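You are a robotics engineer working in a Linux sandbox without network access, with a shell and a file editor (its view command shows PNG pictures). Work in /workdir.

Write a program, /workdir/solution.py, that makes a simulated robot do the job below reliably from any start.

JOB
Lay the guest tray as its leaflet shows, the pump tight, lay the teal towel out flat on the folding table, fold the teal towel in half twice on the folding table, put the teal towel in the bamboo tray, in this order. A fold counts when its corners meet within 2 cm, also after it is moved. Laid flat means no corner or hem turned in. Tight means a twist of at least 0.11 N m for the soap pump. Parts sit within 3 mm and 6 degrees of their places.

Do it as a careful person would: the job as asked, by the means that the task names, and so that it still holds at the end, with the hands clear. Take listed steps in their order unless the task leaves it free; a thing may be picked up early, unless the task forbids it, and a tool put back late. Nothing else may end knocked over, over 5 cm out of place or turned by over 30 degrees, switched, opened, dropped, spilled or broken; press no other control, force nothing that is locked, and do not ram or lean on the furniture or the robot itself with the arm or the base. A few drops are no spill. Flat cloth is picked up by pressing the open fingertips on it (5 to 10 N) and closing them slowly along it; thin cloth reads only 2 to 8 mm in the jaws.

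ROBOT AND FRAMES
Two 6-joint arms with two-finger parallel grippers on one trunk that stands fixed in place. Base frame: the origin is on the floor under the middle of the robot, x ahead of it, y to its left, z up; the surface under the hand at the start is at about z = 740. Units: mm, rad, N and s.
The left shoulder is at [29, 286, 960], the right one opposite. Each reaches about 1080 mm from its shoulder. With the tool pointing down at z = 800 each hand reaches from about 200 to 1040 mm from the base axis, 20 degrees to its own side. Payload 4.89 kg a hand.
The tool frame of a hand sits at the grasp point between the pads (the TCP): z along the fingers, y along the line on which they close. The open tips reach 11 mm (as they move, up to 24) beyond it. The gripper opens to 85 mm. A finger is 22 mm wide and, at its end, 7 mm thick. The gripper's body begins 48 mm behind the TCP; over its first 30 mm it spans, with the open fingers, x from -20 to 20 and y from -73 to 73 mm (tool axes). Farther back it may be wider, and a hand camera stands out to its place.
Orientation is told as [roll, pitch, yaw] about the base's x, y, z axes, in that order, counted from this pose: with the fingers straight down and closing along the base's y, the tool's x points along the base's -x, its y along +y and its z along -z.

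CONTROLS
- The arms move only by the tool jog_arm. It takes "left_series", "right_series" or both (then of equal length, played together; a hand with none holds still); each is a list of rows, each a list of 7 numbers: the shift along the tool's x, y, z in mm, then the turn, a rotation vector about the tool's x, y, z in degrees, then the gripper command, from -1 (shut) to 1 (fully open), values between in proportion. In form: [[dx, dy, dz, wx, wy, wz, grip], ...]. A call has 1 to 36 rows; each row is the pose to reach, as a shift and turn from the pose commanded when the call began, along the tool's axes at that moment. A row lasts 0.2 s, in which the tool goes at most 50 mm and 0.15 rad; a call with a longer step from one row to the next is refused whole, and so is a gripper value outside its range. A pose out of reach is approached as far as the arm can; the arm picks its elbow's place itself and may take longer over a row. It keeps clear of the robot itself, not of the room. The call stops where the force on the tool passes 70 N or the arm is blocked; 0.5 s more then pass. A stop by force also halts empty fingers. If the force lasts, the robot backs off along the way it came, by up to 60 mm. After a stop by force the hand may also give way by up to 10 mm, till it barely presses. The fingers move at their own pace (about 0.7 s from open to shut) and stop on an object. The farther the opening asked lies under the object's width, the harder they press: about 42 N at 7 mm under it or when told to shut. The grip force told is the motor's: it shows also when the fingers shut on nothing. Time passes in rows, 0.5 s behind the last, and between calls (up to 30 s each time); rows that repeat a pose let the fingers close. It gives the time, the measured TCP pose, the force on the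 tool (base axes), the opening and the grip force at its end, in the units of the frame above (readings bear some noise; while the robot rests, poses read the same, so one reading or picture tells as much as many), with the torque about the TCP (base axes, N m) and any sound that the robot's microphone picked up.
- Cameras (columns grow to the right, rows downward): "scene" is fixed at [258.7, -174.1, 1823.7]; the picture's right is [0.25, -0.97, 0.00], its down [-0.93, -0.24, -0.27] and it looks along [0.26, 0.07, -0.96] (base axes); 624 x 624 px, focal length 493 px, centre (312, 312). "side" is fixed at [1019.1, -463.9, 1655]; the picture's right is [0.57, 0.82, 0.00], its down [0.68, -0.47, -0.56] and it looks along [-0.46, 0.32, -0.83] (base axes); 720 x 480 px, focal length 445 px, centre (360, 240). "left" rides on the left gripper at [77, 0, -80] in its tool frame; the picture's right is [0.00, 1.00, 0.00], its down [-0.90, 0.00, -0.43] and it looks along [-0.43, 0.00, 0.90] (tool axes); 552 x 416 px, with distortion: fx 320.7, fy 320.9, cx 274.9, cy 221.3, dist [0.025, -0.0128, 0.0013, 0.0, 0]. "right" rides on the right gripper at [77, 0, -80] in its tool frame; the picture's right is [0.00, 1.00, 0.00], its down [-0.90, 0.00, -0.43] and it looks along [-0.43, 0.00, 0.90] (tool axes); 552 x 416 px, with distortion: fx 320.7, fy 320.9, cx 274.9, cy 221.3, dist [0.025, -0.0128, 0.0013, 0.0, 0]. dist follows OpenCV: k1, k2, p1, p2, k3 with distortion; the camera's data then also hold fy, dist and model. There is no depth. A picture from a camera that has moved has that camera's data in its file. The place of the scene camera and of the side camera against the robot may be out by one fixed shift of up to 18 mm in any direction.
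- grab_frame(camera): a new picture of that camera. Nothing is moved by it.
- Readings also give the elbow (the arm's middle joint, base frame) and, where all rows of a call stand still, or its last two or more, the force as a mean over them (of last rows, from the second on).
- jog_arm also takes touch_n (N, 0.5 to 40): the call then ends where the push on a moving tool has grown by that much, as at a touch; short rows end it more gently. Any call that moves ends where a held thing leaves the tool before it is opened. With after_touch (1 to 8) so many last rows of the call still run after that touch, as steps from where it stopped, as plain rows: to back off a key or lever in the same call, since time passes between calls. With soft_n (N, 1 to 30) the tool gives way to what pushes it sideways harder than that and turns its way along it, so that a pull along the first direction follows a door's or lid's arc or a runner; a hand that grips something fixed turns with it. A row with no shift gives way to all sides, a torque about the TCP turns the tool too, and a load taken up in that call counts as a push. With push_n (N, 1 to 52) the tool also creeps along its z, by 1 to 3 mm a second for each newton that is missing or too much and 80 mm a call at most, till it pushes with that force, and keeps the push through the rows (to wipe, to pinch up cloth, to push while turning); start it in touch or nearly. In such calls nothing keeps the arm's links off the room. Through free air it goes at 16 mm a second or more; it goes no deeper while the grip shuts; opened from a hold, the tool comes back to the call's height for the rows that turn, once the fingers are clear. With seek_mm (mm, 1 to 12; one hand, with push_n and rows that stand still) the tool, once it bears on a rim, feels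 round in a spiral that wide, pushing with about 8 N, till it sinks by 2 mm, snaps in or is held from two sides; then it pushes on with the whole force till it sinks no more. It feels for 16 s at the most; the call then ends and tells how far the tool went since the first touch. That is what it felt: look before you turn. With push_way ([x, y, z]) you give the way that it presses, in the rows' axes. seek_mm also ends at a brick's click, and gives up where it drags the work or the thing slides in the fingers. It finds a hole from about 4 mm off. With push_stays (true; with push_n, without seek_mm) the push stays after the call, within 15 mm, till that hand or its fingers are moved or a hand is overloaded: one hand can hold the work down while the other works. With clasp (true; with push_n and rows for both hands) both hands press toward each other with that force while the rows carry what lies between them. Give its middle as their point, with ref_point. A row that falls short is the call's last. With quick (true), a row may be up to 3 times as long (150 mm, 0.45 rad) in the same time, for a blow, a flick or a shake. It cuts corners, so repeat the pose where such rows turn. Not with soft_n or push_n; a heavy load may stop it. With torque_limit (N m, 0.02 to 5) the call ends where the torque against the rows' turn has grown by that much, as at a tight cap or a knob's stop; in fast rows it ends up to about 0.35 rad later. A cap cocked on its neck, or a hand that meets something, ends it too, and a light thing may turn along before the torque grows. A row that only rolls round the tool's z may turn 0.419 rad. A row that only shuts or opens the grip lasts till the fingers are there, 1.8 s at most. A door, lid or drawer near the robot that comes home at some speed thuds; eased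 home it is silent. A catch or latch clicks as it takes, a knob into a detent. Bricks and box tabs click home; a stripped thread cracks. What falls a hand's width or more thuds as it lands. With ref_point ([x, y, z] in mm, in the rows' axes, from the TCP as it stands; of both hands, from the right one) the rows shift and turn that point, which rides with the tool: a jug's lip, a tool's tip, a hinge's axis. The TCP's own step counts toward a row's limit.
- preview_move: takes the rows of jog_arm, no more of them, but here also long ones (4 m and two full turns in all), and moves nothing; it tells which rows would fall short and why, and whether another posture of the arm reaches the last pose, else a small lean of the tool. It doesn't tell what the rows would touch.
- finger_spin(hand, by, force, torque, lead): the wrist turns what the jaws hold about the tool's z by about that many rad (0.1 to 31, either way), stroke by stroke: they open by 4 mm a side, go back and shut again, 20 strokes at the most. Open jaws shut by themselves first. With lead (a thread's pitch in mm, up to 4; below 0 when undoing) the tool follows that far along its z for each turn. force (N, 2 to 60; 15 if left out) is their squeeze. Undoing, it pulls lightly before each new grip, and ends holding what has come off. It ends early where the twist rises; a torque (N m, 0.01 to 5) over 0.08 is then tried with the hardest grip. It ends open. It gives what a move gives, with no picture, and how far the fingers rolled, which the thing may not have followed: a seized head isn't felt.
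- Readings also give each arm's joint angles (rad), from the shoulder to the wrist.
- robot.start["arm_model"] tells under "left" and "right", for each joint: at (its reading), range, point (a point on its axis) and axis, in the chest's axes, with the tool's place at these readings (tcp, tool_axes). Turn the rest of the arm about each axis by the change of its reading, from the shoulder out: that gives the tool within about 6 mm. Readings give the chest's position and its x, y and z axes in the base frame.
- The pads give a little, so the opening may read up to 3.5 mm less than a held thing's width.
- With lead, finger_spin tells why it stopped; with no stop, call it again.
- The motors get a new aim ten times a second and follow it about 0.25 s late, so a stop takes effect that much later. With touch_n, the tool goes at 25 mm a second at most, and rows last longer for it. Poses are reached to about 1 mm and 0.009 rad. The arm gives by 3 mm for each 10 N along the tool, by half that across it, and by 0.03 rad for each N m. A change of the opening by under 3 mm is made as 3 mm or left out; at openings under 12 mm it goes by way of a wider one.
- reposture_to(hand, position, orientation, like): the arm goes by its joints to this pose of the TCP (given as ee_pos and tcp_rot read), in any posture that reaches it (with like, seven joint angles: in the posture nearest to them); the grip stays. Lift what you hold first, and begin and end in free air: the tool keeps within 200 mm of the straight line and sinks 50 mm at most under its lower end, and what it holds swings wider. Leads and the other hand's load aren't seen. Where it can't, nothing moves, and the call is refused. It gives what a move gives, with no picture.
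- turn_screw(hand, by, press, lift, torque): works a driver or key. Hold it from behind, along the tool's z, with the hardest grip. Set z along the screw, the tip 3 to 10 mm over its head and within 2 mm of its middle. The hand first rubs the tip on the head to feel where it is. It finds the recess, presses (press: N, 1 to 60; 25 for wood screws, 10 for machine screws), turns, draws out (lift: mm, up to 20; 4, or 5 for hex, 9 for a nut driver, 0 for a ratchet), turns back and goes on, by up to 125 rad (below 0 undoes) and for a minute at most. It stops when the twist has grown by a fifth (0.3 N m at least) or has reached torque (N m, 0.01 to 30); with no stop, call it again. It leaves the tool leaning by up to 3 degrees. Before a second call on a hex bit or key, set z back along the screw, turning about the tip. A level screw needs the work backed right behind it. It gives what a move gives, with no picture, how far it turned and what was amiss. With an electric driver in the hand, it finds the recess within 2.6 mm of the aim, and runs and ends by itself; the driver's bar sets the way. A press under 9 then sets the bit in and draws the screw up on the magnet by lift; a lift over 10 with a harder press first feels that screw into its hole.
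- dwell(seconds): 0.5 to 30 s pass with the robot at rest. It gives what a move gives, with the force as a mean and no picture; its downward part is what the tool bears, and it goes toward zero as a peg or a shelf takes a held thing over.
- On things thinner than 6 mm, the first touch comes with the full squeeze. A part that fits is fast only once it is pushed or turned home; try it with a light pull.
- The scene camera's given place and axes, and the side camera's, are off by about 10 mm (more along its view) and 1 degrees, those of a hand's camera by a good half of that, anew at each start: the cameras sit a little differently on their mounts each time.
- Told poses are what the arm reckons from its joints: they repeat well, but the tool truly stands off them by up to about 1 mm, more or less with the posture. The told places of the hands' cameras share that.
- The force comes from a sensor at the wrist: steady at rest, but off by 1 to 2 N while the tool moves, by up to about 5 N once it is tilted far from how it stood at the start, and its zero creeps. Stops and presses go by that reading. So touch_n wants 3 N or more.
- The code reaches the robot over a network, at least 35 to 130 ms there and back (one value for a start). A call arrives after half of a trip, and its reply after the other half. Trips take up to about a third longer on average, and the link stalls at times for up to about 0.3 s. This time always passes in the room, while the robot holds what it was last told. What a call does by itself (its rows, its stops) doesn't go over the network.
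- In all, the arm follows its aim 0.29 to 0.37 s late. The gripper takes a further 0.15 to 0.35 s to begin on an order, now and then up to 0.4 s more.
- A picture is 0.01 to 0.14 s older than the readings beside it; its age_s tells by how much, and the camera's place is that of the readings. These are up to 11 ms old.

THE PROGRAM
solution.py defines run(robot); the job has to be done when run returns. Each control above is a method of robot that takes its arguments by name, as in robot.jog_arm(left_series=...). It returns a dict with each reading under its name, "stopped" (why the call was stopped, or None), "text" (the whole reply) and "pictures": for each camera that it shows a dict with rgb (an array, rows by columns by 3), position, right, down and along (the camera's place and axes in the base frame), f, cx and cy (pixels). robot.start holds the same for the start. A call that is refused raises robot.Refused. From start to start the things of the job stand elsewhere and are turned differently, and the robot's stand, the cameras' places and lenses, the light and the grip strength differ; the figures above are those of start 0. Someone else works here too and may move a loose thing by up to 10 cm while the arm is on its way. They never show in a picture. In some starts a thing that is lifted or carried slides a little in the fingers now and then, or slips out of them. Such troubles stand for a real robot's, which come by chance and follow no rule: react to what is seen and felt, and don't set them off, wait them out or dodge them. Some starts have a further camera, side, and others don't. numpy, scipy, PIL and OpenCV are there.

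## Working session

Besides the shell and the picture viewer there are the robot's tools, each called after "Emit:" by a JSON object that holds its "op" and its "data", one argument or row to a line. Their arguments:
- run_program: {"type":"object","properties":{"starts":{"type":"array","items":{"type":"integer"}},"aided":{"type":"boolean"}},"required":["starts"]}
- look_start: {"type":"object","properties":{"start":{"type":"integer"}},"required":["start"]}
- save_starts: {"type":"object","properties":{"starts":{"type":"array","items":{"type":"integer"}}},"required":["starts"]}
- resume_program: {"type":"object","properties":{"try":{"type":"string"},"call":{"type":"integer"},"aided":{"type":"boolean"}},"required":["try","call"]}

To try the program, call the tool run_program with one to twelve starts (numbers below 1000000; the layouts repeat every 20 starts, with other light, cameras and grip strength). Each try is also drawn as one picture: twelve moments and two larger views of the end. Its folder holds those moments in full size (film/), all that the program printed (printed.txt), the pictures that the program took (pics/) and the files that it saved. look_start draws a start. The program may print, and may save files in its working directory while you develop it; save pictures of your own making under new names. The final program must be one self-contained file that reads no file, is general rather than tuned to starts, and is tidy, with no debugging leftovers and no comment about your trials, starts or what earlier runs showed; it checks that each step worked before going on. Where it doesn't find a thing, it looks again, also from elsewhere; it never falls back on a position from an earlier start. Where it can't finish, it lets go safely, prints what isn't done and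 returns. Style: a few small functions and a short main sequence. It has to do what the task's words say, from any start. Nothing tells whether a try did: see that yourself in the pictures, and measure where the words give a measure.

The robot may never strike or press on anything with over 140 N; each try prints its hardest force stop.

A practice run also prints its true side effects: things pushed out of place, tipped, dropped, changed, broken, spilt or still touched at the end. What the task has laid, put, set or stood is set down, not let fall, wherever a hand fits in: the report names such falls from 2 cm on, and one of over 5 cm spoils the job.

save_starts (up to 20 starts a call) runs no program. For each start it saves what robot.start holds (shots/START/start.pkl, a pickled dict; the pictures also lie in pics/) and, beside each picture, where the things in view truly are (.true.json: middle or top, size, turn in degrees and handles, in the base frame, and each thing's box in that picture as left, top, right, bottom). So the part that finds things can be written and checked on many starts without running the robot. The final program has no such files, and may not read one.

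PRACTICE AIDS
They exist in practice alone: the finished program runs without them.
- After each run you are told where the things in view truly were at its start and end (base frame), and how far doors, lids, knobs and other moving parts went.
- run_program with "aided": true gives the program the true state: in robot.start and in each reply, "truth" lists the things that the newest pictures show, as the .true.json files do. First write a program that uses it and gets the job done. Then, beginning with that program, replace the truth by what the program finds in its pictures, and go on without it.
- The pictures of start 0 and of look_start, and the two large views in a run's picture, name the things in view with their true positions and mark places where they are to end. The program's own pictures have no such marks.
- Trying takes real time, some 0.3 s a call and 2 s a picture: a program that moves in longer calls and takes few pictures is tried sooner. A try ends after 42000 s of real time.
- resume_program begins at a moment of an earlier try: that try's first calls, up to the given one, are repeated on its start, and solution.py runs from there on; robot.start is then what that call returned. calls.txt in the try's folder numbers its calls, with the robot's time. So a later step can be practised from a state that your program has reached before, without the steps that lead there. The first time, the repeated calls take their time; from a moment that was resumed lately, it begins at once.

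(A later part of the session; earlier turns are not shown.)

```bash
cd /workdir; cat src/e_survey.py src/f_parts.py src/c_table.py src/b_view.py
```

```text
# ---------------------------------------------------------------- finding things

def lookouts(near):
    """Places to look at: near first, then the whole table."""
    spots = [np.array(spot, float) for spot in product((430, 680), (-520, -180, 160, 500))]
    return [at(spot, TABLE + 20) for spot in [near, *sorted(spots, key=lambda spot: norm(spot - near[:2]))]]


def search(rig, shape, *others):
    """A rough pose of the shape, or of one of its other looks, wherever it is on the table."""
    guess = rig.places.get(shape.name)
    for lean, spot in product((0.1, -0.3), lookouts(np.array([550.0, 0.0]) if guess is None else guess)):
        view = rig.glance(nearer_hand(spot), spot, 430, 0, lean)
        for look in (shape, *others):
            pose = detect([view], look, TABLE + 2 * (shape is not TRAY))
            if pose is not None:
                return pose
    raise Trouble(f"the {shape.name} is not to be seen")


def overview(rig):
    """Four pictures that cover the table; notes where it is bare."""
    views = []
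    for pitch in (0.33, -0.1):
        rig.opening = {hand: 85.0 for hand in HANDS}
        rig.follow({hand: (at(rig.position(hand), max(rig.position(hand)[2], CLEAR)), None) for hand in HANDS},
                   {hand: (np.array([610, 265 * SIDE[hand], 1270]), tool_axes(0, pitch)) for hand in HANDS})
        views += [rig.look(hand) for hand in HANDS]
    rig.bare = bare_table(views)
    return views


def measure_camera(rig, hand, shapes, distance):
    """Finds how the hand's camera really sits, from pictures of things taken from several sides."""
    poses = np.array([rig.places[shape.name] for shape in shapes])
    target = at(poses.mean(0), TABLE + 20)
    rig.mount[hand][:] = 0
    views = [rig.glance(hand, target, distance * share, yaw, lean)
             for yaw, lean, share in ((-1.2, 0, 1), (0, -0.2, 0.95), (0, 0.2, 0.7), (1.2, 0, 1), (np.pi / 2, 0.1, 0.7))]
    found = [(shape, detect(views[1:2], shape, pose[2], pose)) for shape, pose in zip(shapes, poses)]
    found = [(shape, pose) for shape, pose in found if pose is not None]
    poses, share = calibrate(views, found) if found else ([], 0)
    note("calibration", hand, share, rig.mount[hand] * [1, 1, 1, 1000, 1000, 1000], len(found))
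    if share < 0.45 or norm(rig.mount[hand][3:]) > 0.08:
        rig.mount[hand][:] = 0
        raise Trouble(f"the {hand} camera's pictures do not agree")
    rig.places.update({shape.name: pose for (shape, _), pose in zip(found, poses)})


def survey(rig):
    """Finds the trays' things and the bare table, and measures both hand cameras."""
    views = overview(rig)
    for shape in (TRAY, BOTTLE, DISH, SOAP):
        pose = detect(views, shape, TABLE + 4 * (shape is not TRAY))
        rig.places[shape.name] = search(rig, shape) if pose is None else pose
    measure_camera(rig, "right", [TRAY], 430)
    measure_camera(rig, "left", [BOTTLE, DISH, SOAP], 330)
    rig.places["pump"] = rig.places[DISH.name]
    rig.dazzled = [hand for hand, view in zip(HANDS, views) if np.median(view.rgb) > 210]


def close_views(rig, hand, target):
    return [rig.glance(hand, target, 240, 0, lean) for lean in (-0.3, 0.15)][::-1]


def locate(rig, shape, choose_hand):
    """The hand that is to take a part, and the part's shape and pose as it rests, from two close pictures."""
    for _ in range(4):
        guess = rig.places[shape.name]
        hand = choose_hand(guess)
        look, pose, share = fit_part(close_views(rig, hand, guess[:3] + UP * shape.size[2]), shape, guess)
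        note("locate", shape.name, hand, look.size, pose, share)
        rig.places[shape.name] = pose[:4] if share > 0.5 else search(rig, shape, *toppled(shape))
        if share > 0.5 and norm(pose[:2] - guess[:2]) < 50 and choose_hand(pose) == hand:
            return hand, look, pose
    raise Trouble(f"the {shape.name} is not seen well enough to be gripped")


def top_is_ahead(rig, hand, shape, pose):
    """Whether a toppled part's top is toward its x: of its two ends, the top has more to be seen on it."""
    face = np.insert(table_grid((0, 0), 36, 2), 0, 50, axis=2) * shape.size / 100 + UP * shape.size[2] / 2

    def detail(end):
        view = rig.glance(hand, pose[:3], 280, pose[3] + np.pi * (end > 0), -0.5)
        value = norm(view.sample(slopes(view), view.project(placed(face * [end, 1, 1], pose))), axis=2).mean()
        note("detail", end, 100 * value)
        return value

    return detail(1) > detail(-1)


def view_tray(rig):
    """Takes the bamboo tray's pose anew."""
    for _ in range(3):
        tray = rig.places[TRAY.name]
        views = [rig.glance("right", placed([ahead, 0, 20], tray), distance, tray[3] + yaw, lean)
                 for ahead, distance, yaw, lean in ((90, 280, 0, -0.25), (60, 300, np.pi / 2, 0))]
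        pose, share = fit_pose(views, TRAY, tray)
        note("tray", pose, share)
        rig.places[TRAY.name] = pose if share > 0.6 else search(rig, TRAY)
        if share > 0.6:
            return pose
    raise Trouble("the bamboo tray is not seen well enough")


# ---------------------------------------------------------------- bottle, dish and soap

Part = namedtuple("Part", "shape place rim grip")
BOTTLE_PART = Part(BOTTLE, (110.9, 60, 5), 15, 62)
DISH_PART = Part(DISH, (110.9, -42, 5), 15, 34)
SOAP_PART = Part(SOAP, (110.9, -42, 27), 5, 30)
ABOVE = TABLE + 120


def far_limit(rig):
    """How far ahead the table is free of the leaflet."""
    return rig.places[TRAY.name][0] + 175


def free_spot(rig, hands):
    """The roomiest spot of bare table that these hands reach."""
    cells = np.insert(CELLS, 2, CLEAR + 50, axis=2)
    spare = np.min([spare_reach(hand, cells) for hand in hands], 0)
    worth = room(rig.bare) - 0.03 * abs(CELLS[..., 1]) + np.minimum(spare - 20, 0) - 0.5 * (CELLS[..., 0] - far_limit(rig) + 110).clip(0)
    return CELLS[np.unravel_index(worth.argmax(), worth.shape)]


def let_go(rig, hand):
    rig.grip(hand, min(85, rig.width(hand) + 16))
    rig.move(hand, at(rig.position(hand), max(rig.position(hand)[2] + 60, CLEAR)))


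def set_aside(rig, hand, tipped=False):
    """Puts what the hand holds on a free spot that both hands reach, tipped over toward the camera's side up if asked."""
    spot = free_spot(rig, HANDS)
    axes = tool_axes(SIDE[hand] * np.pi / 2, 1.1) if tipped else tool_axes(rig.yaw(hand))
    position = at(spot - 35 * axes[:2, 2], ABOVE)
    rig.travel(hand, position, axes)
    rig.places[rig.load] = np.r_[spot, TABLE, rig.places[rig.load][3:]]
    rig.move(hand, at(position, TABLE + 10), touch_n=4)
    let_go(rig, hand)


def free_hands(rig):
    """Sets down whatever is still held, lifts both hands clear and looks over the table."""
    for hand in HANDS:
        with suppress(Trouble, rig.robot.Refused):
            if rig.load and rig.opening[hand] == 0 and rig.width(hand) > 2:
                set_aside(rig, hand)
        let_go(rig, hand)
    overview(rig)


def squeeze(rig, hand, width):
    """Shuts the fingers on a thing of this width."""
    if abs(rig.grip(hand, 0) - width + 1) > 3:
        note("width", rig.width(hand), width)
        rig.grip(hand, min(85, width + 20))
        raise Trouble("the fingers did not close on the thing")


def close_on(rig, hand, position, axes, width, slack=0.0):
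    """Lowers the open hand round a thing of this width, to within slack of position, and grips it."""
    rig.opening[hand] = min(85, width + 22)
    rig.travel(hand, position - max(45, ABOVE - position[2]) * axes[:, 2], axes)
    if rig.move(hand, position, axes, touch_n=6):
        short = (position - rig.position(hand)) @ axes[:, 2] + 3
        if short > slack + 3:
            raise Trouble("the fingers met something on their way down")
        position = position - short * axes[:, 2]
    rig.settle(hand, position, axes)
    squeeze(rig, hand, width)


def insert(rig, hand, part):
    """Lowers the held part into its place, feeling for it if it meets the rim."""
    tray = rig.places[TRAY.name]
    seat, axes = placed(part.place, tray) + UP * part.grip, tool_axes(tray[3] + np.pi / 2)
    rig.travel(hand, at(seat, CLEAR), axes)
    rig.move(hand, seat + UP * (part.rim + 25), axes)
    if not rig.move(hand, seat + UP * (part.rim + 3), axes, touch_n=6):
        rig.settle(hand, seat + UP * (part.rim + 3), axes, part.grip)
        rig.shift(hand, -UP * (part.rim + 12), touch_n=6)
    note("inserted", part.shape.name, rig.position(hand) - seat)
    if part.rim > 10 and rig.position(hand)[2] > seat[2] + 7:
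        rig.steps(hand, np.zeros((3, 6)), push_n=10, seek_mm=4)
        note("sought", rig.position(hand) - seat, rig.state["stopped"])
    if rig.position(hand)[2] > seat[2] + 12:
        rig.move(hand, at(seat, CLEAR))
        rig.places[part.shape.name][3] = tray[3]
        set_aside(rig, hand)
        raise Trouble(f"the {part.shape.name} did not go into its place")
    rig.places[part.shape.name] = np.r_[placed(part.place, tray), tray[3]]
    let_go(rig, hand)


def is_seated(rig, part):
    tray = view_tray(rig)
    showing = part.shape._replace(size=np.subtract(part.shape.size, UP * part.rim))
    goal = np.r_[placed(part.place, tray) + UP * part.rim, tray[3]]
    pose, share = fit_pose(close_views(rig, "right", goal[:3] + UP * showing.size[2]), showing, goal, 1)
    note("seated", part.shape.name, (pose - goal) * [1, 1, 1, 57.3], share)
    rig.places[part.shape.name] = (pose + goal) / 2 - np.r_[UP * part.rim, 0]
    return share > 0.5 and norm(pose[:2] - goal[:2]) < 2.5 and pose[2] < goal[2] + 6 and abs(pose[3] - goal[3]) < 0.08


def carrier(point):
    """The hand that takes a thing from point: the right one if it reaches that far."""
    return "right" if spare_reach("right", at(point, CLEAR)) > 10 else "left"


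def upright_grip(part, pose, crosswise):
    """Height, width and tool axes of a grip, in the part's frame."""
    yaw = wrap(pose[3], np.pi / 2 if part.shape is BOTTLE else np.pi) - pose[3]
    return part.grip, part.shape.size[crosswise], tool_axes(yaw if crosswise else yaw + np.pi / 2)


def toppled_grip(shape, top_ahead, reverse):
    """Likewise for a toppled part, with the camera on the side of its top, or else on the other."""
    return max(shape.size[2] - 14, 30), shape.size[1], tool_axes(np.pi * (top_ahead != reverse), 0 if reverse else -0.2)


def lift_part(rig, part, choose_hand=carrier, other_way=False, aside=0):
    """Lifts the part; gives the hand if it can set the part in as it holds it, or else moves the part to a free spot."""
    hand, shape, pose = locate(rig, part.shape, choose_hand)
    lying = shape is not part.shape
    height, width, axes = (toppled_grip(shape, top_is_ahead(rig, hand, shape, pose), other_way) if lying
                           else upright_grip(part, pose, other_way))
    too_far = spare_reach(hand, at(placed(part.place, rig.places[TRAY.name]), CLEAR)) < 10
    ready = not (lying or other_way or aside or too_far or norm(pose[4:]) > 0.05)
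    slack = 0 if ready else max(shape.size[2] - height + tip_reach(width) - 14, 0)
    close_on(rig, hand, placed(UP * height + aside * axes[:, 0], pose), axes_of([*pose[:4], *pose[4:].clip(-0.3, 0.3)]) @ axes, width, slack)
    rig.move(hand, at(pose, CLEAR))
    return hand if ready else set_aside(rig, hand, tipped=lying and not other_way)


def lay_part(rig, part, ways):
    """Brings a part to its place in the bamboo tray; ways gives the hand and grip that each try begins with."""
    rig.load = part.shape.name
    view_tray(rig)
    hand = lift_part(rig, part, *next(ways)) or lift_part(rig, part) or lift_part(rig, part)
    if hand:
        insert(rig, hand, part)
    if not (hand and is_seated(rig, part)):
        raise Trouble(f"the {part.shape.name} does not sit in its place")


# ---------------------------------------------------------------- the table top

CELL = 4.0
CELLS = table_grid((650, 0), 720, CELL)


def tints(view):
    """Each pixel's log red/green, log blue/green and log brightness."""
    red, green, blue = np.log(cv2.GaussianBlur(view.rgb, (0, 0), 1.0) + 4).transpose(2, 0, 1)
    return np.dstack([red - green, blue - green, green])


def table_tint(tint):
    """The commonest bluish grey among these tints."""
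    span = np.arange(-0.35, 0.36, 0.01)
    counts = np.histogram2d(tint[:, 0], tint[:, 1], [span, span])[0] * (span[None, 1:] > span[1:, None])
    best = span[list(peaks(ndimage.gaussian_filter(counts, 2), 5, 1)[0])] + 0.005
    return np.median(tint[norm(tint[:, :2] - best, axis=1) < 0.05], 0)


def bare_cells(view):
    """The cells in which this picture shows the bare table."""
    pixels = view.project(np.insert(CELLS, 2, TABLE, axis=2))
    tint, seen = view.sample(tints(view), pixels), view.sample(view.clear, pixels) > 0.99
    tint -= table_tint(tint[seen])
    blue = ndimage.uniform_filter(tint[..., 1] - tint[..., 0], 3)
    green = ndimage.uniform_filter(tint[..., 1] + tint[..., 0], 3)
    return seen & (blue > -0.09) & (blue < 0.2) & (abs(green) < 0.16) & (tint[..., 2] < 0.35) & (tint[..., 2] > -0.7)


def bare_table(views):
    """The largest stretch of bare table in these pictures."""
    cells = ndimage.binary_opening(np.any([bare_cells(view) for view in views], 0), iterations=2)
    labels, count = ndimage.label(cells)
    return labels == 1 + np.argmax(np.bincount(labels.ravel(), minlength=count + 2)[1:])


def room(cells):
    """Each cell's distance from the nearest cell that is not among cells."""
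    return ndimage.distance_transform_edt(cells) * CELL


# ---------------------------------------------------------------- pictures

class View:
    """An undistorted hand-camera picture; mount is the camera's measured offset (mm, rad)."""

    def __init__(self, picture, mount, shut=False):
        self.focal = np.array([picture["f"], picture.get("fy", picture["f"])])
        self.centre = np.array([picture["cx"], picture["cy"]])
        lens = np.r_[np.c_[np.diag(self.focal), self.centre], [UP]]
        height, width = picture["rgb"].shape[:2]
        maps = cv2.initUndistortRectifyMap(lens, np.array(picture.get("dist", np.zeros(5)), float), None,
                                           lens, (width, height), cv2.CV_32FC1)
        self.rgb = cv2.remap(picture["rgb"].astype(np.float32), *maps, cv2.INTER_LINEAR,
                             borderMode=cv2.BORDER_REPLICATE)
        self.told = np.array(picture["position"]), np.c_[picture["right"], picture["down"], picture["along"]]
        self.mount = mount
        column, row = maps
        aside = abs(column - width / 2)
        fingers = (row > 262) & (aside < row - 205 if shut else aside > 100)
        self.clear = ~fingers & (np.minimum(column, row) > 2) & (column < width - 3) & (row < height - 3)

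    def frame(self):
        origin, axes = self.told
        return origin + axes @ self.mount[:3], axes @ turn(self.mount[3:])

    def project(self, points):
        origin, axes = self.frame()
        seen = (points - origin) @ axes
        return seen[..., :2] / np.maximum(seen[..., 2:], 1) * self.focal + self.centre

    def scale(self, points):
        """Pixels per mm at these points."""
        origin, axes = self.frame()
        return self.focal[0] / np.maximum((points - origin) @ axes[:, 2], 1)

    def level(self, colour):
        return colour(*self.rgb.transpose(2, 0, 1))

    def on_level(self, pixels, z):
        origin, axes = self.frame()
        flat = (np.asarray(pixels, float) - self.centre) / self.focal
        rays = flat @ axes[:, :2].T + axes[:, 2]
        return origin + rays * (z - origin[2]) / np.minimum(rays[..., 2:], -0.05)

    def sample(self, image, pixels):
        """Values of an image at a 2-D array of pixels; zero outside it."""
        return cv2.remap(image.astype(np.float32), pixels.astype(np.float32), None, cv2.INTER_LINEAR)
```

```bash
cd /workdir; cat src/h_outline.py src/i_cloth.py src/j_towel.py
```

```text
# ---------------------------------------------------------------- seeing the towel

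Tip = namedtuple("Tip", "point way angle")
SHEET = 300.0


def teal(view):
    """A level that is above zero where the picture shows the towel."""
    tint = tints(view)
    tint -= table_tint(tint[view.clear])
    return np.minimum(-0.27 - tint[..., 0], tint[..., 1] + 0.2)


def footprint(views, cells, height):
    """The largest patch of cells that is teal in all the pictures that show it, and the cells that are shown."""
    level = np.full(cells.shape[:2], np.inf)
    for view in views:
        pixels = view.project(np.insert(cells, 2, TABLE + height, axis=2))
        level = np.where(view.sample(view.clear, pixels) > 0.99, np.minimum(level, view.sample(teal(view), pixels)), level)
    labels, count = ndimage.label(ndimage.binary_opening((level > 0) & (level < np.inf), iterations=2))
    patch = labels == 1 + np.argmax(np.bincount(labels.ravel(), minlength=count + 2)[1:])
    return ndimage.binary_fill_holes(patch), level < np.inf


def border(patch, cells):
    """The patch's outline, anticlockwise, as points 2 mm apart."""
    contour = max(cv2.findContours(np.uint8(patch), cv2.RETR_EXTERNAL, cv2.CHAIN_APPROX_NONE)[0], key=len)[:, 0]
    points = ndimage.gaussian_filter1d(cells[contour[:, 1], contour[:, 0]], 1.5, axis=0, mode="wrap")
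    points = points[::int(np.sign(cv2.contourArea(np.float32(points), True)))]
    along = np.cumsum(norm(points - np.roll(points, 1, 0), axis=1))
    return np.array([np.interp(np.arange(0, along[-1], 2), along, each, period=along[-1]) for each in points.T]).T


def area(outline):
    return cv2.contourArea(np.float32(outline))


def tips(outline):
    """The outline's sharp points, each with the way in which it points and its angle."""
    ahead, behind = (np.roll(outline, steps, 0) - outline for steps in (-18, 18))
    angle = (bearing(behind.T) - bearing(ahead.T)) % (2 * np.pi)
    sharp = np.flatnonzero((angle == ndimage.minimum_filter1d(angle, 21, mode="wrap")) & (angle < 2.35))
    return [Tip(outline[k], -unit(unit(ahead[k]) + unit(behind[k])), angle[k]) for k in sharp]


def pair_poses(middle, z, gap, angle=0.0):
    """The hands on either side of middle, with their cameras outward."""
    return {hand: (at(middle + SIDE[hand] * gap / 2 * across(heading(angle)), z), tool_axes(angle - SIDE[hand] * np.pi / 2))
            for hand in HANDS}


def see_towel(rig, height=4.0):
    """The towel's outline from both hand cameras; looks over the whole table if need be."""
    for _ in range(4):
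        middle = rig.places["towel"]
        rig.opening = {hand: 85.0 for hand in HANDS}
        rig.follow({hand: (at(rig.position(hand), max(rig.position(hand)[2], CLEAR)), None) for hand in HANDS},
                   pair_poses(middle, TABLE + 420, 280))
        cells = table_grid(middle, 330, 1.5)
        patch, shown = footprint([rig.look(hand) for hand in HANDS], cells, height)
        if patch.sum() < 4000:
            patch, cells = footprint(overview(rig), CELLS, 20)[0], CELLS
            rig.places["towel"] = cells[patch].mean(0) if patch.any() else middle
            continue
        rig.places["towel"] = cells[patch].mean(0)
        if ndimage.binary_erosion(shown, iterations=3)[patch].all() and norm(rig.places["towel"] - middle) < 90:
            return border(patch, cells)
    raise Trouble("the towel is not to be seen")


def choose_spot(rig):
    """Notes where the table is free, and the middle of the widest free square that both hands reach."""
    towel = footprint(overview(rig), CELLS, 10)[0]
    covered = ndimage.binary_dilation(towel, iterations=8) & ndimage.binary_closing(rig.bare | towel, iterations=6)
    rig.free = room(ndimage.binary_closing(rig.bare | (covered & (rig.free > 0)), iterations=2))
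    spare = np.min([spare_reach(hand, np.insert(CELLS, 2, CLEAR, axis=2)) for hand in HANDS], 0)
    worth = ndimage.distance_transform_cdt(rig.free) * CELL + np.minimum(spare - 145, 0)
    worth = ndimage.gaussian_filter(worth - 2 * (CELLS[..., 0] - far_limit(rig) + 150).clip(0), 12)
    rig.spot = CELLS[np.unravel_index(worth.argmax(), worth.shape)] + [0, 6]
    rig.places["towel"] = CELLS[towel].mean(0) if towel.any() else rig.spot


def room_at(rig, points):
    """How far the nearest of these points is from whatever else stands on the table, or from its edge."""
    return ndimage.map_coordinates(rig.free, ((points - CELLS[0, 0]) / CELL).T, order=1).min()


def square_of(outline):
    """The middle, side lengths and heading of the smallest rectangle round the outline."""
    middle, sides, angle = cv2.minAreaRect(np.float32(outline))
    quarters = round(angle / 90)
    return np.array(middle), np.roll(sides, quarters), np.radians(angle - 90 * quarters)


def corners(outline):
    """The outline's outermost points: near right, far right, far left, near left."""
    angle = square_of(outline)[2]
    return np.array([outline[np.argmax(outline @ heading(angle + eighth * np.pi / 4))] for eighth in (-3, -1, 1, 3)])


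def top_corner(view, guess, ways, height, depth=100):
    """The corner of the topmost layer near guess, and the corner of the whole pile; ways point outward along the hems."""
    span = np.arange(-depth, 40, 0.5)
    own = np.stack(np.meshgrid(span, span, indexing="ij"), -1)
    pixels = view.project(np.insert(guess + own @ ways, 2, TABLE + height, axis=2))
    towel = (view.sample(teal(view), pixels) > 0) & (view.sample(view.clear, pixels) > 0.99)
    grey = np.log(view.sample(view.rgb, pixels).mean(2) + 10)
    sharp = ndimage.gaussian_gradient_magnitude(grey - ndimage.gaussian_filter(grey, 6), 1.4)
    faces = ndimage.label(ndimage.minimum_filter(towel & (sharp < 4.5 * np.median(sharp[towel])), 11))[0]
    inner = np.bincount(faces[:80, :80].ravel(), minlength=2)[1:]
    if inner.max() < 500:
        raise Trouble("the towel's corner is not to be seen")
    face = own[faces == 1 + inner.argmax()]
    top = face[face.sum(1).argmax()] + 4.5
    return guess + top @ ways, guess + own[ndimage.minimum_filter(towel, 5) & (own > top - 25).all(2)].max(0) @ ways


# ---------------------------------------------------------------- handling cloth

Grip = namedtuple("Grip", "tip point yaw level")


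def shifted(poses, way):
    return {hand: (position + way, axes) for hand, (position, axes) in poses.items()}


def raised(rig, hands, z):
    return {hand: (at(rig.position(hand), z), None) for hand in hands}


def set_jaws(rig, hands, opening, wait=0, **options):
    """Opens or shuts these hands together, after standing still for wait rows."""
    rows = {hand + "_series": [[0] * 6 + [width / 42.5 - 1] for width in [rig.opening[hand]] * wait + [opening] * 2]
            for hand in hands}
    rig.opening.update({hand: opening for hand in hands})
    rig.jog(**rows, **options)


def pinch(rig, poses, opening):
    """Presses the open fingertips on the cloth under these poses, shuts them and lifts a little."""
    if len(poses) == 1:
        rig.park(OTHER[next(iter(poses))])
    rig.opening.update({hand: opening for hand in poses})
    rig.follow(*({hand: (at(position, z), axes) for hand, (position, axes) in poses.items()} for z in (CLEAR + 30, TABLE + 75)))
    for hand, (position, axes) in poses.items():
        if norm(rig.position(hand) - at(position, TABLE + 75)) > 12:
            raise Trouble("the arm does not get there")
        rig.move(hand, at(position, TABLE + 5), axes, touch_n=4)
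    set_jaws(rig, poses, 0, wait=2, push_n=7)
    note("pinched", [(rig.position(hand)[2], rig.width(hand)) for hand in poses])
    if min(rig.width(hand) for hand in poses) < 1.5:
        raise Trouble("the fingers did not get the cloth")


def release(rig, hands, opening):
    set_jaws(rig, hands, opening, wait=2)
    rig.follow({hand: (at(rig.position(hand), max(rig.position(hand)[2], CLEAR)), None) for hand in hands}, pace=20)


def lay(rig, poses, way, hang):
    """Draws the cloth, which hangs down by hang, along way onto the table, till the hands are at poses; lets go."""
    run = next((run for run in range(hang + 25, 0, -10) if all(
        spare_reach(hand, position + at(-way * run, hang + 40)) > 5 for hand, (position, _) in poses.items())), 0)
    rig.follow(shifted(poses, at(-way * run, hang + 40)), pace=30)
    rig.follow(shifted(poses, at(-way * (run - 15), hang + 5)), shifted(poses, at(-way * 15, 10)), poses, pace=20)
    release(rig, poses, 55)


def hand_fits(rig, point, yaw):
    """Whether the fingers find free table at point, and the hand keeps clear of the bottle and its pump."""
    axes = tool_axes(yaw)[:2, :2].T
    fingers, hull = np.array(list(product((-13, 13), (-32, 32)))), np.array([[0, 0], [85, 0], [0, 50], [0, -50]])
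    return room_at(rig, point + fingers @ axes) > 4 and norm(point + hull @ axes - neck(rig)[:2], axis=1).min() > 62


def tip_grip(rig, hand, tip, angle):
    """Where and at what yaw the hand pinches a tip, and its yaw beside the other hand; None if it does not fit."""
    point = tip.point - 15 * tip.way
    for slant, level in product((0, 0.7, -0.7), -SIDE[hand] * np.array([1, -1]) * np.pi / 2):
        yaw = wrap(bearing(tip.way) + np.pi / 2 + slant, np.pi, level + angle)
        if abs(yaw - swing(hand, point)) < 2.8 and spare_reach(hand, at(point, CLEAR)) > 30 and hand_fits(rig, point, yaw):
            return Grip(tip, point, yaw, level)


def pair_grips(rig, pair):
    """Both hands' grips on a pair of tips, or None."""
    left, right = sorted(pair, key=lambda tip: -tip.point[1])
    angle = bearing(left.point - right.point) - np.pi / 2
    grips = {"left": tip_grip(rig, "left", left, angle), "right": tip_grip(rig, "right", right, angle)}
    return grips if all(grips.values()) and norm(left.point - right.point) > 215 else None


def pair_worth(grips):
    """How much the two tips look like neighbouring corners."""
    pair = [grips[hand].tip for hand in HANDS]
    line = pair[0].point - pair[1].point
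    slants = [np.arccos(np.clip(sign * unit(line) @ tip.way, -1, 1)) for sign, tip in zip((1, -1), pair)]
    return -abs(norm(line) - 295) / 30 - sum(abs(slant - np.pi / 4) for slant in slants) - sum(abs(tip.angle - 1.6) for tip in pair)


def stretch(rig):
    """Parts the hands till the cloth between them is taut; gives their distance."""
    way = unit(rig.position("left") - rig.position("right"))
    middle = (rig.position("left") + rig.position("right")) / 2
    rig.follow({hand: (middle + SIDE[hand] * 190 * way, None) for hand in HANDS}, touch_n=4)
    return norm(rig.position("left") - rig.position("right"))


def spread(rig, grips):
    """Lifts the towel by two tips, stretches it between them and lays it on the work spot."""
    pinch(rig, {hand: (grip.point, tool_axes(grip.yaw)) for hand, grip in grips.items()}, 45)
    rig.follow(raised(rig, HANDS, TABLE + 380), pace=25)
    rig.follow({hand: (at(rig.spot + [0, SIDE[hand] * 105], TABLE + 380), tool_axes(grips[hand].level)) for hand in HANDS}, pace=30)
    gap = stretch(rig) - 4
    note("stretched", gap, [rig.width(hand) for hand in HANDS])
    slant, hang, ahead = (0.8, 210, 0) if gap > 310 else (0, 280, 124)
    way = heading(slant) * np.sign(across(grips["right"].point - grips["left"].point) @ sum(grip.tip.way for grip in grips.values()))
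    lay(rig, {hand: (position, tool_axes(grips[hand].level + slant))
              for hand, (position, _) in pair_poses(rig.spot + ahead * way, TABLE + 30, min(gap, 365), slant).items()}, way, hang)


def draw_out(rig, hand):
    """Lifts the towel that this hand holds and draws it out aslant over the work spot."""
    way = heading(-SIDE[hand] * 0.75 * np.pi)
    rig.follow(raised(rig, [hand], TABLE + 450), pace=25)
    lay(rig, {hand: (at(rig.spot + 140 * way, TABLE + 40), tool_axes(-SIDE[hand] * np.pi / 4))}, way, 360)


def shake_out(rig, point):
    pinch(rig, {nearer_hand(point): (point, tool_axes())}, 45)
    draw_out(rig, nearer_hand(point))


def loose_end(rig, outline):
    """A point of the towel where the hand fits, as near to a tip as may be."""
    middle = outline.mean(0)
    ends = [tip.point for tip in sorted(tips(outline), key=lambda tip: tip.angle)] + list(outline[::15])
    points = [middle + share * (end - middle) for share in (0.85, 0.6) for end in ends]
    return next((point for point in points if hand_fits(rig, point, 0)), middle)


def put_down_towel(rig):
    """Lays the towel on the work spot if a hand still holds it, and opens both hands."""
    hand = max(HANDS, key=lambda each: rig.width(each) * (rig.opening[each] == 0))
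    release(rig, [OTHER[hand]], 55)
    if rig.opening[hand] == 0 and rig.width(hand) > 1.5:
        rig.park(OTHER[hand])
        draw_out(rig, hand)
    else:
        release(rig, [hand], 55)


# ---------------------------------------------------------------- flattening, folding and laying in the towel

COMPARTMENT = (-46, 0, 20)
SHEAR = 11.0
UNROLL = {"left": 14.0, "right": 25.0, "both layers": 17.0}


def sides_of(outline):
    ends = corners(outline)
    return norm(np.roll(ends, -1, 0) - ends, axis=1)


def spread_of(points):
    return max(norm(a - b) for a, b in combinations(points, 2))


def is_flat(rig, outline):
    """Whether the towel lies open, squarely and on nothing but the table, with room for a finger on its right."""
    ends = corners(outline)
    sharp = sum(tip.angle < 2.08 and norm(ends - tip.point, axis=1).min() < 8 for tip in tips(outline))
    skew = abs(norm(ends[0] - ends[2]) - norm(ends[1] - ends[3]))
    inner = 0.96 * outline + 0.04 * outline.mean(0) + [10, 0]
    beside = ends[0] + np.outer([0.18, 0.28], ends[1] - ends[0]) - [0, 16]
    note("flat?", sharp, sides_of(outline), area(outline) / SHEET ** 2, skew, square_of(outline)[2], room_at(rig, inner), room_at(rig, beside))
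    return (sharp == 4 and sides_of(outline).min() > 0.94 * SHEET and area(outline) > 0.96 * SHEET ** 2 and skew < 25
            and abs(square_of(outline)[2]) < 0.2 and room_at(rig, np.r_[inner, beside]) > 2)


def flatten(rig):
    """Lifts and lays the towel, each time by the tips most like two corners, till it lies flat."""
    for lift in range(14):
        outline = see_towel(rig)
        if is_flat(rig, outline):
            return outline
        choices = list(filter(None, (pair_grips(rig, pair) for pair in combinations(tips(outline), 2))))
        if choices and (lift % 5 < 4 or area(outline) > 0.7 * SHEET ** 2):
            record(rig, outline, pair=[tuple(g.tip) for g in max(choices, key=pair_worth).values()], act=2)
            spread(rig, max(choices, key=pair_worth))
        else:
            record(rig, outline, act=1)
            shake_out(rig, loose_end(rig, outline))
    raise Trouble("the towel does not come to lie flat")


def edge_poses(points, way, ahead, z, roll):
    """The hands at points moved along way, closing along way, their fingertips trailing by roll."""
    axes = turn(roll * at(across(way), 0)) @ tool_axes(bearing(way) - np.pi / 2 + np.pi * (len(points) > 1))
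    return {hand: (at(point + ahead * way, TABLE + z), axes) for hand, point in points.items()}


def lift_edge(rig, grips, way, roll, opening):
    """Scoops up an edge at grips and carries it most of the way over; gives the hands' pictures from there."""
    pinch(rig, edge_poses(grips, way, 0, 0, roll), opening)
    rig.follow(*(edge_poses(grips, way, ahead, z, 0) for ahead, z in ((10, 70), (60, 110), (120, 130), (185, 100))), pace=15)
    return {hand: rig.look(hand) for hand in grips}


def land_edge(rig, goals, way, z):
    """Lets go of the held edge low over goals, from where it unrolls along way."""
    rig.follow(edge_poses(goals, way, -20, z + 25, 0.2), edge_poses(goals, way, 0, z, 0.3), pace=15)
    release(rig, goals, 75)


def fold_toward(rig, outline):
    """Brings the far hem onto the near one; gives the lower and the upper corners on both sides.

    The upper layer is sheared to the left by half of what it gains as the inner layer of the next fold.
    """
    near_right, far_right, far_left, near_left = corners(outline)
    far, near = {"left": far_left, "right": far_right}, {"left": near_left, "right": near_right}
    way = -heading(square_of(outline)[2])
    views = lift_edge(rig, {hand: far[hand] + 13 * way + SIDE[hand] * 20 * across(way) for hand in HANDS}, way, -0.06, 45)
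    ways = {hand: np.array([way, -SIDE[hand] * across(way)]) for hand in HANDS}
    lower = {hand: top_corner(views[hand], near[hand] - 15 * way, ways[hand], 6, 50)[0] for hand in HANDS}
    left = unit(lower["left"] - lower["right"])
    middle, way = (lower["left"] + lower["right"]) / 2, across(left)
    half = (norm(far_left - far_right) + norm(lower["left"] - lower["right"])) / 4 - 20
    land_edge(rig, {hand: middle + (SHEAR + SIDE[hand] * half) * left - (13 + UNROLL[hand]) * way for hand in HANDS}, way, 50)
    rig.opening = {hand: 85.0 for hand in HANDS}
    rig.follow(pair_poses(middle - 20 * way, TABLE + 130, 155, bearing(-way)))
    return lower, {hand: top_corner(rig.look(hand), lower[hand], ways[hand], 13)[0] for hand in HANDS}


def fold_across(rig, lower, upper):
    """Brings the right end onto the left one; gives the four corners from the bottom up."""
    start, end = ((lower[side] + upper[side]) / 2 for side in ("right", "left"))
    way = unit(end - start)
    ways = np.array([across(way), way])
    grip = start - 69 * across(way) + (19 + (lower["right"] - start) @ way) * way
    view = lift_edge(rig, {"right": grip}, way, -0.17, 55)["right"]
    moved = top_corner(view, upper["left"] - 30 * way, ways, 13, 50)[0] - upper["left"]
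    end = end + moved
    land_edge(rig, {"right": grip + end - start - (2 * (grip - start) @ way + UNROLL["both layers"]) * way}, way, 53)
    rig.opening["right"] = 85
    rig.move("right", *view_pose(at(end - 25 * way - 25 * across(way), TABLE + 15), 230, bearing(way) - np.pi / 2, 0.2))
    top = top_corner(rig.look("right"), end, ways, 25)[0]
    third = top + (upper["right"] - lower["right"]) @ ways.T * [1, -1] @ ways + 21 * way
    return np.array([lower["left"] + moved, upper["left"] + moved, third, top])


def lay_in(rig, outline):
    """Draws the folded towel by its spine over the tray's rim into the large compartment."""
    tray = view_tray(rig)
    near_right, far_right, far_left, near_left = corners(outline)
    way = across(unit(far_right - near_right))
    pinch(rig, edge_poses({"right": (near_right + far_right) / 2}, way, 16, 0, -0.17), 60)
    rig.follow(raised(rig, ["right"], TABLE + 80), pace=20)
    path = [(-46, 135, 78), (-46, -38, 72), (-46, -55, 45)]
    rig.follow(*({"right": (placed(point, tray), tool_axes(tray[3]))} for point in path), pace=20)
    release(rig, ["right"], 60)
    rig.places["towel"] = placed(COMPARTMENT, tray)[:2]


def in_compartment(points, tray):
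    return (abs((points - placed(COMPARTMENT, tray)[:2]) @ turn(UP * tray[3])[:2, :2]) < (110, 107)).all(-1)


def check_in_tray(rig):
    """The top corner of the towel in the tray, and how far the other layers stand out beyond it."""
    tray = view_tray(rig)
    rig.free = np.maximum(rig.free, room(in_compartment(CELLS, tray)))
    view = rig.glance("right", placed(COMPARTMENT, tray), 330, tray[3], 0.1)
    cells = table_grid(placed(COMPARTMENT, tray), 200, 1.5)
    patch = footprint([view], cells, 20)[0]
    if not (0.2 < patch.sum() * (1.5 / SHEET) ** 2 < 0.31 and in_compartment(cells[patch], tray).all()):
        raise Trouble("the folded towel does not lie in the large compartment")
    ways = np.array([-heading(tray[3]), across(heading(tray[3]))])
    corner = cells[patch][np.argmax(cells[patch] @ ways.sum(0))]
    top, pile = top_corner(rig.glance("right", placed([-85, 40, 20], tray), 250, tray[3], 0.2), corner, ways, 28)
    record(rig, border(patch, cells), act="tray", gap=(pile - top) @ ways.T)
    return top, norm(pile - top + 3 * ways.sum(0))


def demand_fold(rig, corner, miss, limit):
    """Opens the towel again by its near left corner if its corners miss each other by too much."""
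    note("fold", miss, limit)
    if miss > limit:
        shake_out(rig, corner + [30, -30])
        raise Trouble("the towel's corners do not meet")


def fold_and_stow(rig, limits):
    """Flattens the towel, folds it twice and lays it in the tray, measuring the folds after each move."""
    limit = next(limits)
    choose_spot(rig)
    outline = flatten(rig)
    record(rig, outline, act="flat")
    lower, upper = fold_toward(rig, outline)
    record(rig, outline, act="fold1", lower=lower, upper=upper)
    demand_fold(rig, upper["left"], max(norm(upper[side] - lower[side]) for side in HANDS), limit)
    pile = fold_across(rig, lower, upper)
    record(rig, outline, act="fold2", pile=pile)
    demand_fold(rig, pile[-1], spread_of(pile), limit + 1)
    rig.places["towel"] = pile[-1] + [70, -70]
    lay_in(rig, see_towel(rig, 14))
    demand_fold(rig, *check_in_tray(rig), limit)
```

```bash
cd /workdir; cat src/c_fit.py; cat dev/folds.py dev/folds2.py; ls runs* 2>/dev/null | tail -30; ls
```

```text
# ---------------------------------------------------------------- rigid things

Shape = namedtuple("Shape", "name size radius mouth colour")
TRAY = Shape("bamboo tray", (324, 226, 20), 0, 0, lambda r, g, b: r + 0.3 * g - 1.3 * b)
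BOTTLE = Shape("bottle", (44, 44, 73), 3, 15, lambda r, g, b: np.minimum(g - r, 2 * (g - b)))
DISH = Shape("dish", (54, 80, 27), 1, 0, lambda r, g, b: 0.6 * np.minimum(r, np.minimum(g, b)) - np.maximum(r - g - 25, 0))
SOAP = Shape("soap", (38, 64, 22), 5, 0, lambda r, g, b: 1.3 * r - 1.9 * g + 0.6 * b)
MOUTH_RADIUS = 7.0
Edges = namedtuple("Edges", "points normals targets weights share")


def corners_of(size, inset=0.0):
    half = np.array(size) / 2
    return np.array(list(product((-1, 1), repeat=3))) * (half - inset) + UP * half[2]


def trace(view, level, points, pose, normals, reach, swell=0.0, weight=1.0):
    """Finds the steepest fall of level along each outline point's normal."""
    world = placed(points, pose)
    start = view.project(world)
    steps = np.arange(-reach - 3, reach + 3.1, 0.5)
    lines = start[:, None] + (swell * view.scale(world)[:, None] + steps)[..., None] * normals[:, None]
    values = view.sample(level, lines)
    fall = -ndimage.gaussian_filter1d(values, 2.0, axis=1, order=1)
    rows, best = np.arange(len(fall)), fall[:, 6:-6].argmax(1) + 6
    before, peak, after = (fall[rows, best + k] for k in (-1, 0, 1))
    offset = steps[best] + 0.25 * (after - before) / np.maximum(2 * peak - before - after, 1e-6)
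    visible = view.sample(view.clear, lines).min(1) > 0.99
    good = visible & (values[rows, best - 6] - values[rows, best + 6] > 10) & (peak >= np.maximum(before, after))
    return Edges(points, normals, (start * normals).sum(1) + offset, good * weight, visible)


def find_edges(view, shape, pose, reach):
    """The picture's edges near the shape's outline and, for the bottle, near its mouth."""
    own = corners_of(shape.size, shape.radius)
    pixels = view.project(placed(own, pose))
    hull = cv2.convexHull(pixels.astype(np.float32), returnPoints=False).ravel()
    points, normals = [], []
    for a, b in zip(hull, np.roll(hull, -1)):
        share = np.linspace(0.08, 0.92, int(np.clip(norm(pixels[b] - pixels[a]) / 3, 1, 30)))[:, None]
        points.append(own[a] + share * (own[b] - own[a]))
        normals.append(np.ones_like(share) * unit(-across(pixels[b] - pixels[a])))
    outline = trace(view, view.level(shape.colour), np.concatenate(points), pose, np.concatenate(normals),
                    reach, shape.radius, 0.25 if shape.mouth else 1.0)
    if not shape.mouth:
        return outline
    ring = np.array([at(MOUTH_RADIUS * heading(a), shape.size[2] + shape.mouth) for a in np.arange(24) * np.pi / 12])
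    pixels = view.project(placed(ring, pose))
    normals = np.array([unit(across(d)) for d in np.roll(pixels, 1, 0) - np.roll(pixels, -1, 0)])
    normals *= np.sign((normals * (pixels - pixels.mean(0))).sum())
    mouth = trace(view, -0.3 * view.rgb[..., 1], ring, pose, normals, min(reach, 5))
    return Edges(*map(np.concatenate, zip(outline, mouth)))


def edge_errors(view, edges, pose):
    return (view.project(placed(edges.points, pose)) * edges.normals).sum(1) - edges.targets


def fit_pose(views, shape, pose, give=0.0):
    """Refines a pose, its height only as far as give lets it; also tells what share of the outline is confirmed."""
    pose, free = np.array(pose, float), np.array([1, 1, give, 0.02, 0.02, 0.02])[:len(pose)]
    slack = 0 if views[0].mount.any() else 0.03 * shape.size[0] * views[0].scale(pose[:3]) + 0.5

    def errors(step, edges):
        return np.concatenate([edge_errors(v, e, pose + step * free) * e.weights for v, e in edges] + [step * 0.02])

    for reach in np.array([8, 8, 5, 3, 2]) + slack:
        edges = [(view, find_edges(view, shape, pose, reach)) for view in views]
        pose += least_squares(errors, 0 * free, args=(edges,), loss="cauchy", f_scale=reach / 5, max_nfev=10).x * free
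    agree = np.concatenate([(e.weights > 0) & (abs(edge_errors(v, e, pose)) < 1.4 + slack) for v, e in edges])
    return pose, agree.sum() / max(sum(e.share.sum() for _, e in edges), (0.4 if shape is TRAY else 0.75) * len(agree))


def blobs(view, shape, foot):
    """Rough poses of the patches that have the shape's colour and size."""
    level = cv2.GaussianBlur(view.level(shape.colour), (0, 0), 1.2)
    size, found = np.array(shape.size[:2]), []
    for cut in np.linspace(np.percentile(level, 30), level[view.clear].max(), 10)[-2:0:-1]:
        patches = cv2.morphologyEx(np.uint8((level > cut) & view.clear), cv2.MORPH_OPEN, np.ones((5, 5)))
        for contour in cv2.findContours(patches, cv2.RETR_EXTERNAL, cv2.CHAIN_APPROX_SIMPLE)[0]:
            flat = view.on_level(contour[:, 0], foot + shape.size[2] * 0.6)[:, :2]
            middle, sides, angle = cv2.minAreaRect(flat.astype(np.float32))
            for quarter in (0, 1):
                extra = np.roll(sides, quarter) - size
                pose = np.r_[middle, foot, wrap(np.radians(angle + 90 * quarter), np.pi)]
                new = all(norm((pose - other) * [1, 1, 0, 30]) > 6 for other in found)
                if new and np.all((extra > -0.22 * size) & (extra < 0.1 * size + 0.7 * shape.size[2])):
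                    found.append(pose)
    return found


def detect(views, shape, foot, guess=None):
    """The shape's pose in the picture that shows it best, or None."""
    fits = [fit_pose([view], shape, guess) for view in views if guess is not None]
    if not fits or fits[0][1] < 0.7:
        fits += [fit_pose([view], shape, pose) for view in views for pose in blobs(view, shape, foot)]
    pose, share = max(fits, key=lambda fit: fit[1], default=(None, 0))
    return pose if share > (0.8 if shape is TRAY else 0.55) else None


def toppled(shape):
    """The shape as it is when it lies on one of its sides, with its top or bottom toward x."""
    x, y, z = shape.size
    return [shape._replace(size=size, mouth=0) for size in sorted({(z, x, y), (z, y, x)})]


def fit_part(views, shape, guess):
    """The shape as it rests, upright or else leaning or toppled, with its pose and the confirmed share of its outline."""
    fits = [(shape, *fit_pose(views, shape, start, 1)) for start in [guess] + blobs(views[0], shape, TABLE + 6)]
    if max(share for _, _, share in fits) < 0.8:
        fits += [(way, *fit_pose(views, way, np.r_[start, 0, 0], 1))
                 for way in [shape] + toppled(shape) for start in blobs(views[0], way, TABLE + 6)]
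    return max(fits, key=lambda fit: fit[2] - 0.1 * (len(fit[1]) > 4) - 0.1 * norm(fit[1][4:]))


def calibrate(views, things):
    """Fits the views' shared camera mount together with the poses of things, a list of (shape, pose)."""
    mount, scale = views[0].mount, np.array([1, 1, 1, 0.002, 0.002, 0.002])
    poses = np.array([pose for _, pose in things])

    def errors(x, edges):
        mount[:], poses[:, [0, 1, 3]] = x[:6] * scale, x[6:].reshape(-1, 3) * [1, 1, 0.01]
        return np.concatenate([edge_errors(v, e, poses[k]) * e.weights for v, k, e in edges] + [x[:6] * 0.15])

    for reach in (14, 9, 5, 3, 2):
        edges = [(v, k, find_edges(v, shape, poses[k], reach)) for v in views for k, (shape, _) in enumerate(things)]
        start = np.r_[mount / scale, (poses[:, [0, 1, 3]] / [1, 1, 0.01]).ravel()]
        errors(least_squares(errors, start, args=(edges,), loss="cauchy", f_scale=reach / 5, max_nfev=12).x, edges)
    agree = np.concatenate([((e.weights > 0) & (abs(edge_errors(v, e, poses[k])) < 1))[e.share] for v, k, e in edges])
    return poses, agree.mean()
import pickle,glob,sys,cv2,numpy as np
exec(''.join(open(f).read() for f in sorted(glob.glob('/workdir/src/*.py'))))
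np.set_printoptions(precision=0,suppress=True,linewidth=200)
F=[]
for run in sys.argv[1:]:
  for d in sorted(glob.glob(f'/workdir/runs/{run}_start*'),key=lambda s:int(s.split('start')[1])):
    s=d.split('start')[1]
    try: D=pickle.load(open(d+'/data.pkl','rb'))
    except FileNotFoundError: continue
    for k,e in enumerate(D):
        c=np.array(e['tw']['own_corners'],float)
        if e['act']=='flat':
            ends=corners(e['outline']); order=[np.argmin(norm(c[:,:2]-p,axis=1)) for p in ends]; c0=c[order]; o=order
            ang=square_of(e['outline'])[2]; R=np.array([heading(ang),across(heading(ang))]); line=None
            F.append(dict(s=s,k=k,c0=c0,R=R,ends=ends,outline=e['outline'],top=e['tw']['top_z'],par=(order[1]-order[0])%4,first=order[0],run=run))
        if e['act']=='fold1': F[-1].update(c1=c[o],lower=e['lower'],upper=e['upper'])
        if e['act']=='fold2': F[-1].update(c2=c[o],pile=e['pile'])
        if e['act']=='tray': F[-1].update(c3=c[o])
pickle.dump(F,open('/tmp/folds.pkl','wb'))
f2=lambda v:'(%3.0f %3.0f)'%tuple(v)
for f in F:
    if 'c1' not in f: continue
    R=f['R']; c0,c1=f['c0'][:,:2],f['c1'][:,:2]
    t='%4s.%-2d o%d%d z%s R%s L%s movedR%s L%s'%(f['s'],f['k'],f['first'],f['par'],''.join('%d'%min(9,(z-740)//2) for z in f['c0'][:,2]),f2(R@(c1[1]-c1[0])),f2(R@(c1[2]-c1[3])),f2(R@(c1[0]-c0[0])),f2(R@(c1[3]-c0[3])))
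    if 'c2' in f:
        c2=f['c2'][:,:2]; t+=' | 2:%s 3:%s 4:%s sp %2.0f z %d %d'%(f2(R@(c2[2]-c2[3])),f2(R@(c2[1]-c2[3])),f2(R@(c2[0]-c2[3])),spread_of(c2),f['c2'][1,2],f['c2'][0,2])
    print(t)
import pickle,glob,sys,cv2,re,numpy as np
sys.path.insert(0,'dev'); from montage import montage
exec(''.join(open(f).read() for f in sorted(glob.glob('/workdir/src/*.py'))))
F=pickle.load(open('/tmp/folds.pkl','rb')); cache={}
for f in F:
    d=f"runs/{f['run']}_start{f['s']}"
    if d not in cache: cache={d:(pickle.load(open(d+'/data.pkl','rb')),open(d+'/log.txt').read().split('\n'))}
    D,L=cache[d]
    def pinch_before(t):
        l=[x for x in L if ' pinched ' in x and float(x.split()[0])<t][-1]
        return [float(v) for v in re.findall(r'[\d.]+',l.split('pinched')[1].replace('float64',''))]
    if 'c1' in f: f['p1']=pinch_before(D[f['k']+1]['t'])
    if 'c2' in f:
        e=D[f['k']+2]; f['p2']=pinch_before(e['t']); f['fly2']=e['views'][0][4]; f['after2']=e['views'][1][4]
pickle.dump(F,open('/tmp/folds.pkl','wb'))
G=sorted([f for f in F if 'c2' in f],key=lambda f:(f['R']@(f['c2'][0,:2]-f['c2'][3,:2]))[1])
ims=[]
for f in G:
    y=(f['R']@(f['c2'][0,:2]-f['c2'][3,:2]))[1]; r=f['R']@(f['c1'][1,:2]-f['c1'][0,:2])
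    im=cv2.resize(f['fly2'][190:416,126:426,::-1],(170,128),interpolation=cv2.INTER_AREA)
    cv2.putText(im,'%.0f o%d w%.1f %.0f,%.0f'%(y,f['first']%2,f['p2'][1],*r),(2,12),0,0.42,(0,0,255),1); ims.append(im)
cv2.imwrite('view/a.png',montage(ims,9))
040_start206
040_start207
040_start208
040_start209
040_start210
040_start216
041_start160
041_start161
041_start163
041_start166
041_start167
041_start169
041_start172
041_start173
041_start174
041_start177
041_start179
041_start4
043_start1001
043_start138
043_start172
043_start186
043_start191
043_start193
043_start194
043_start195
043_start197
043_start198
043_start199
043_start4
dev
pics
runs
shots
solution.py
src
start0
view
```

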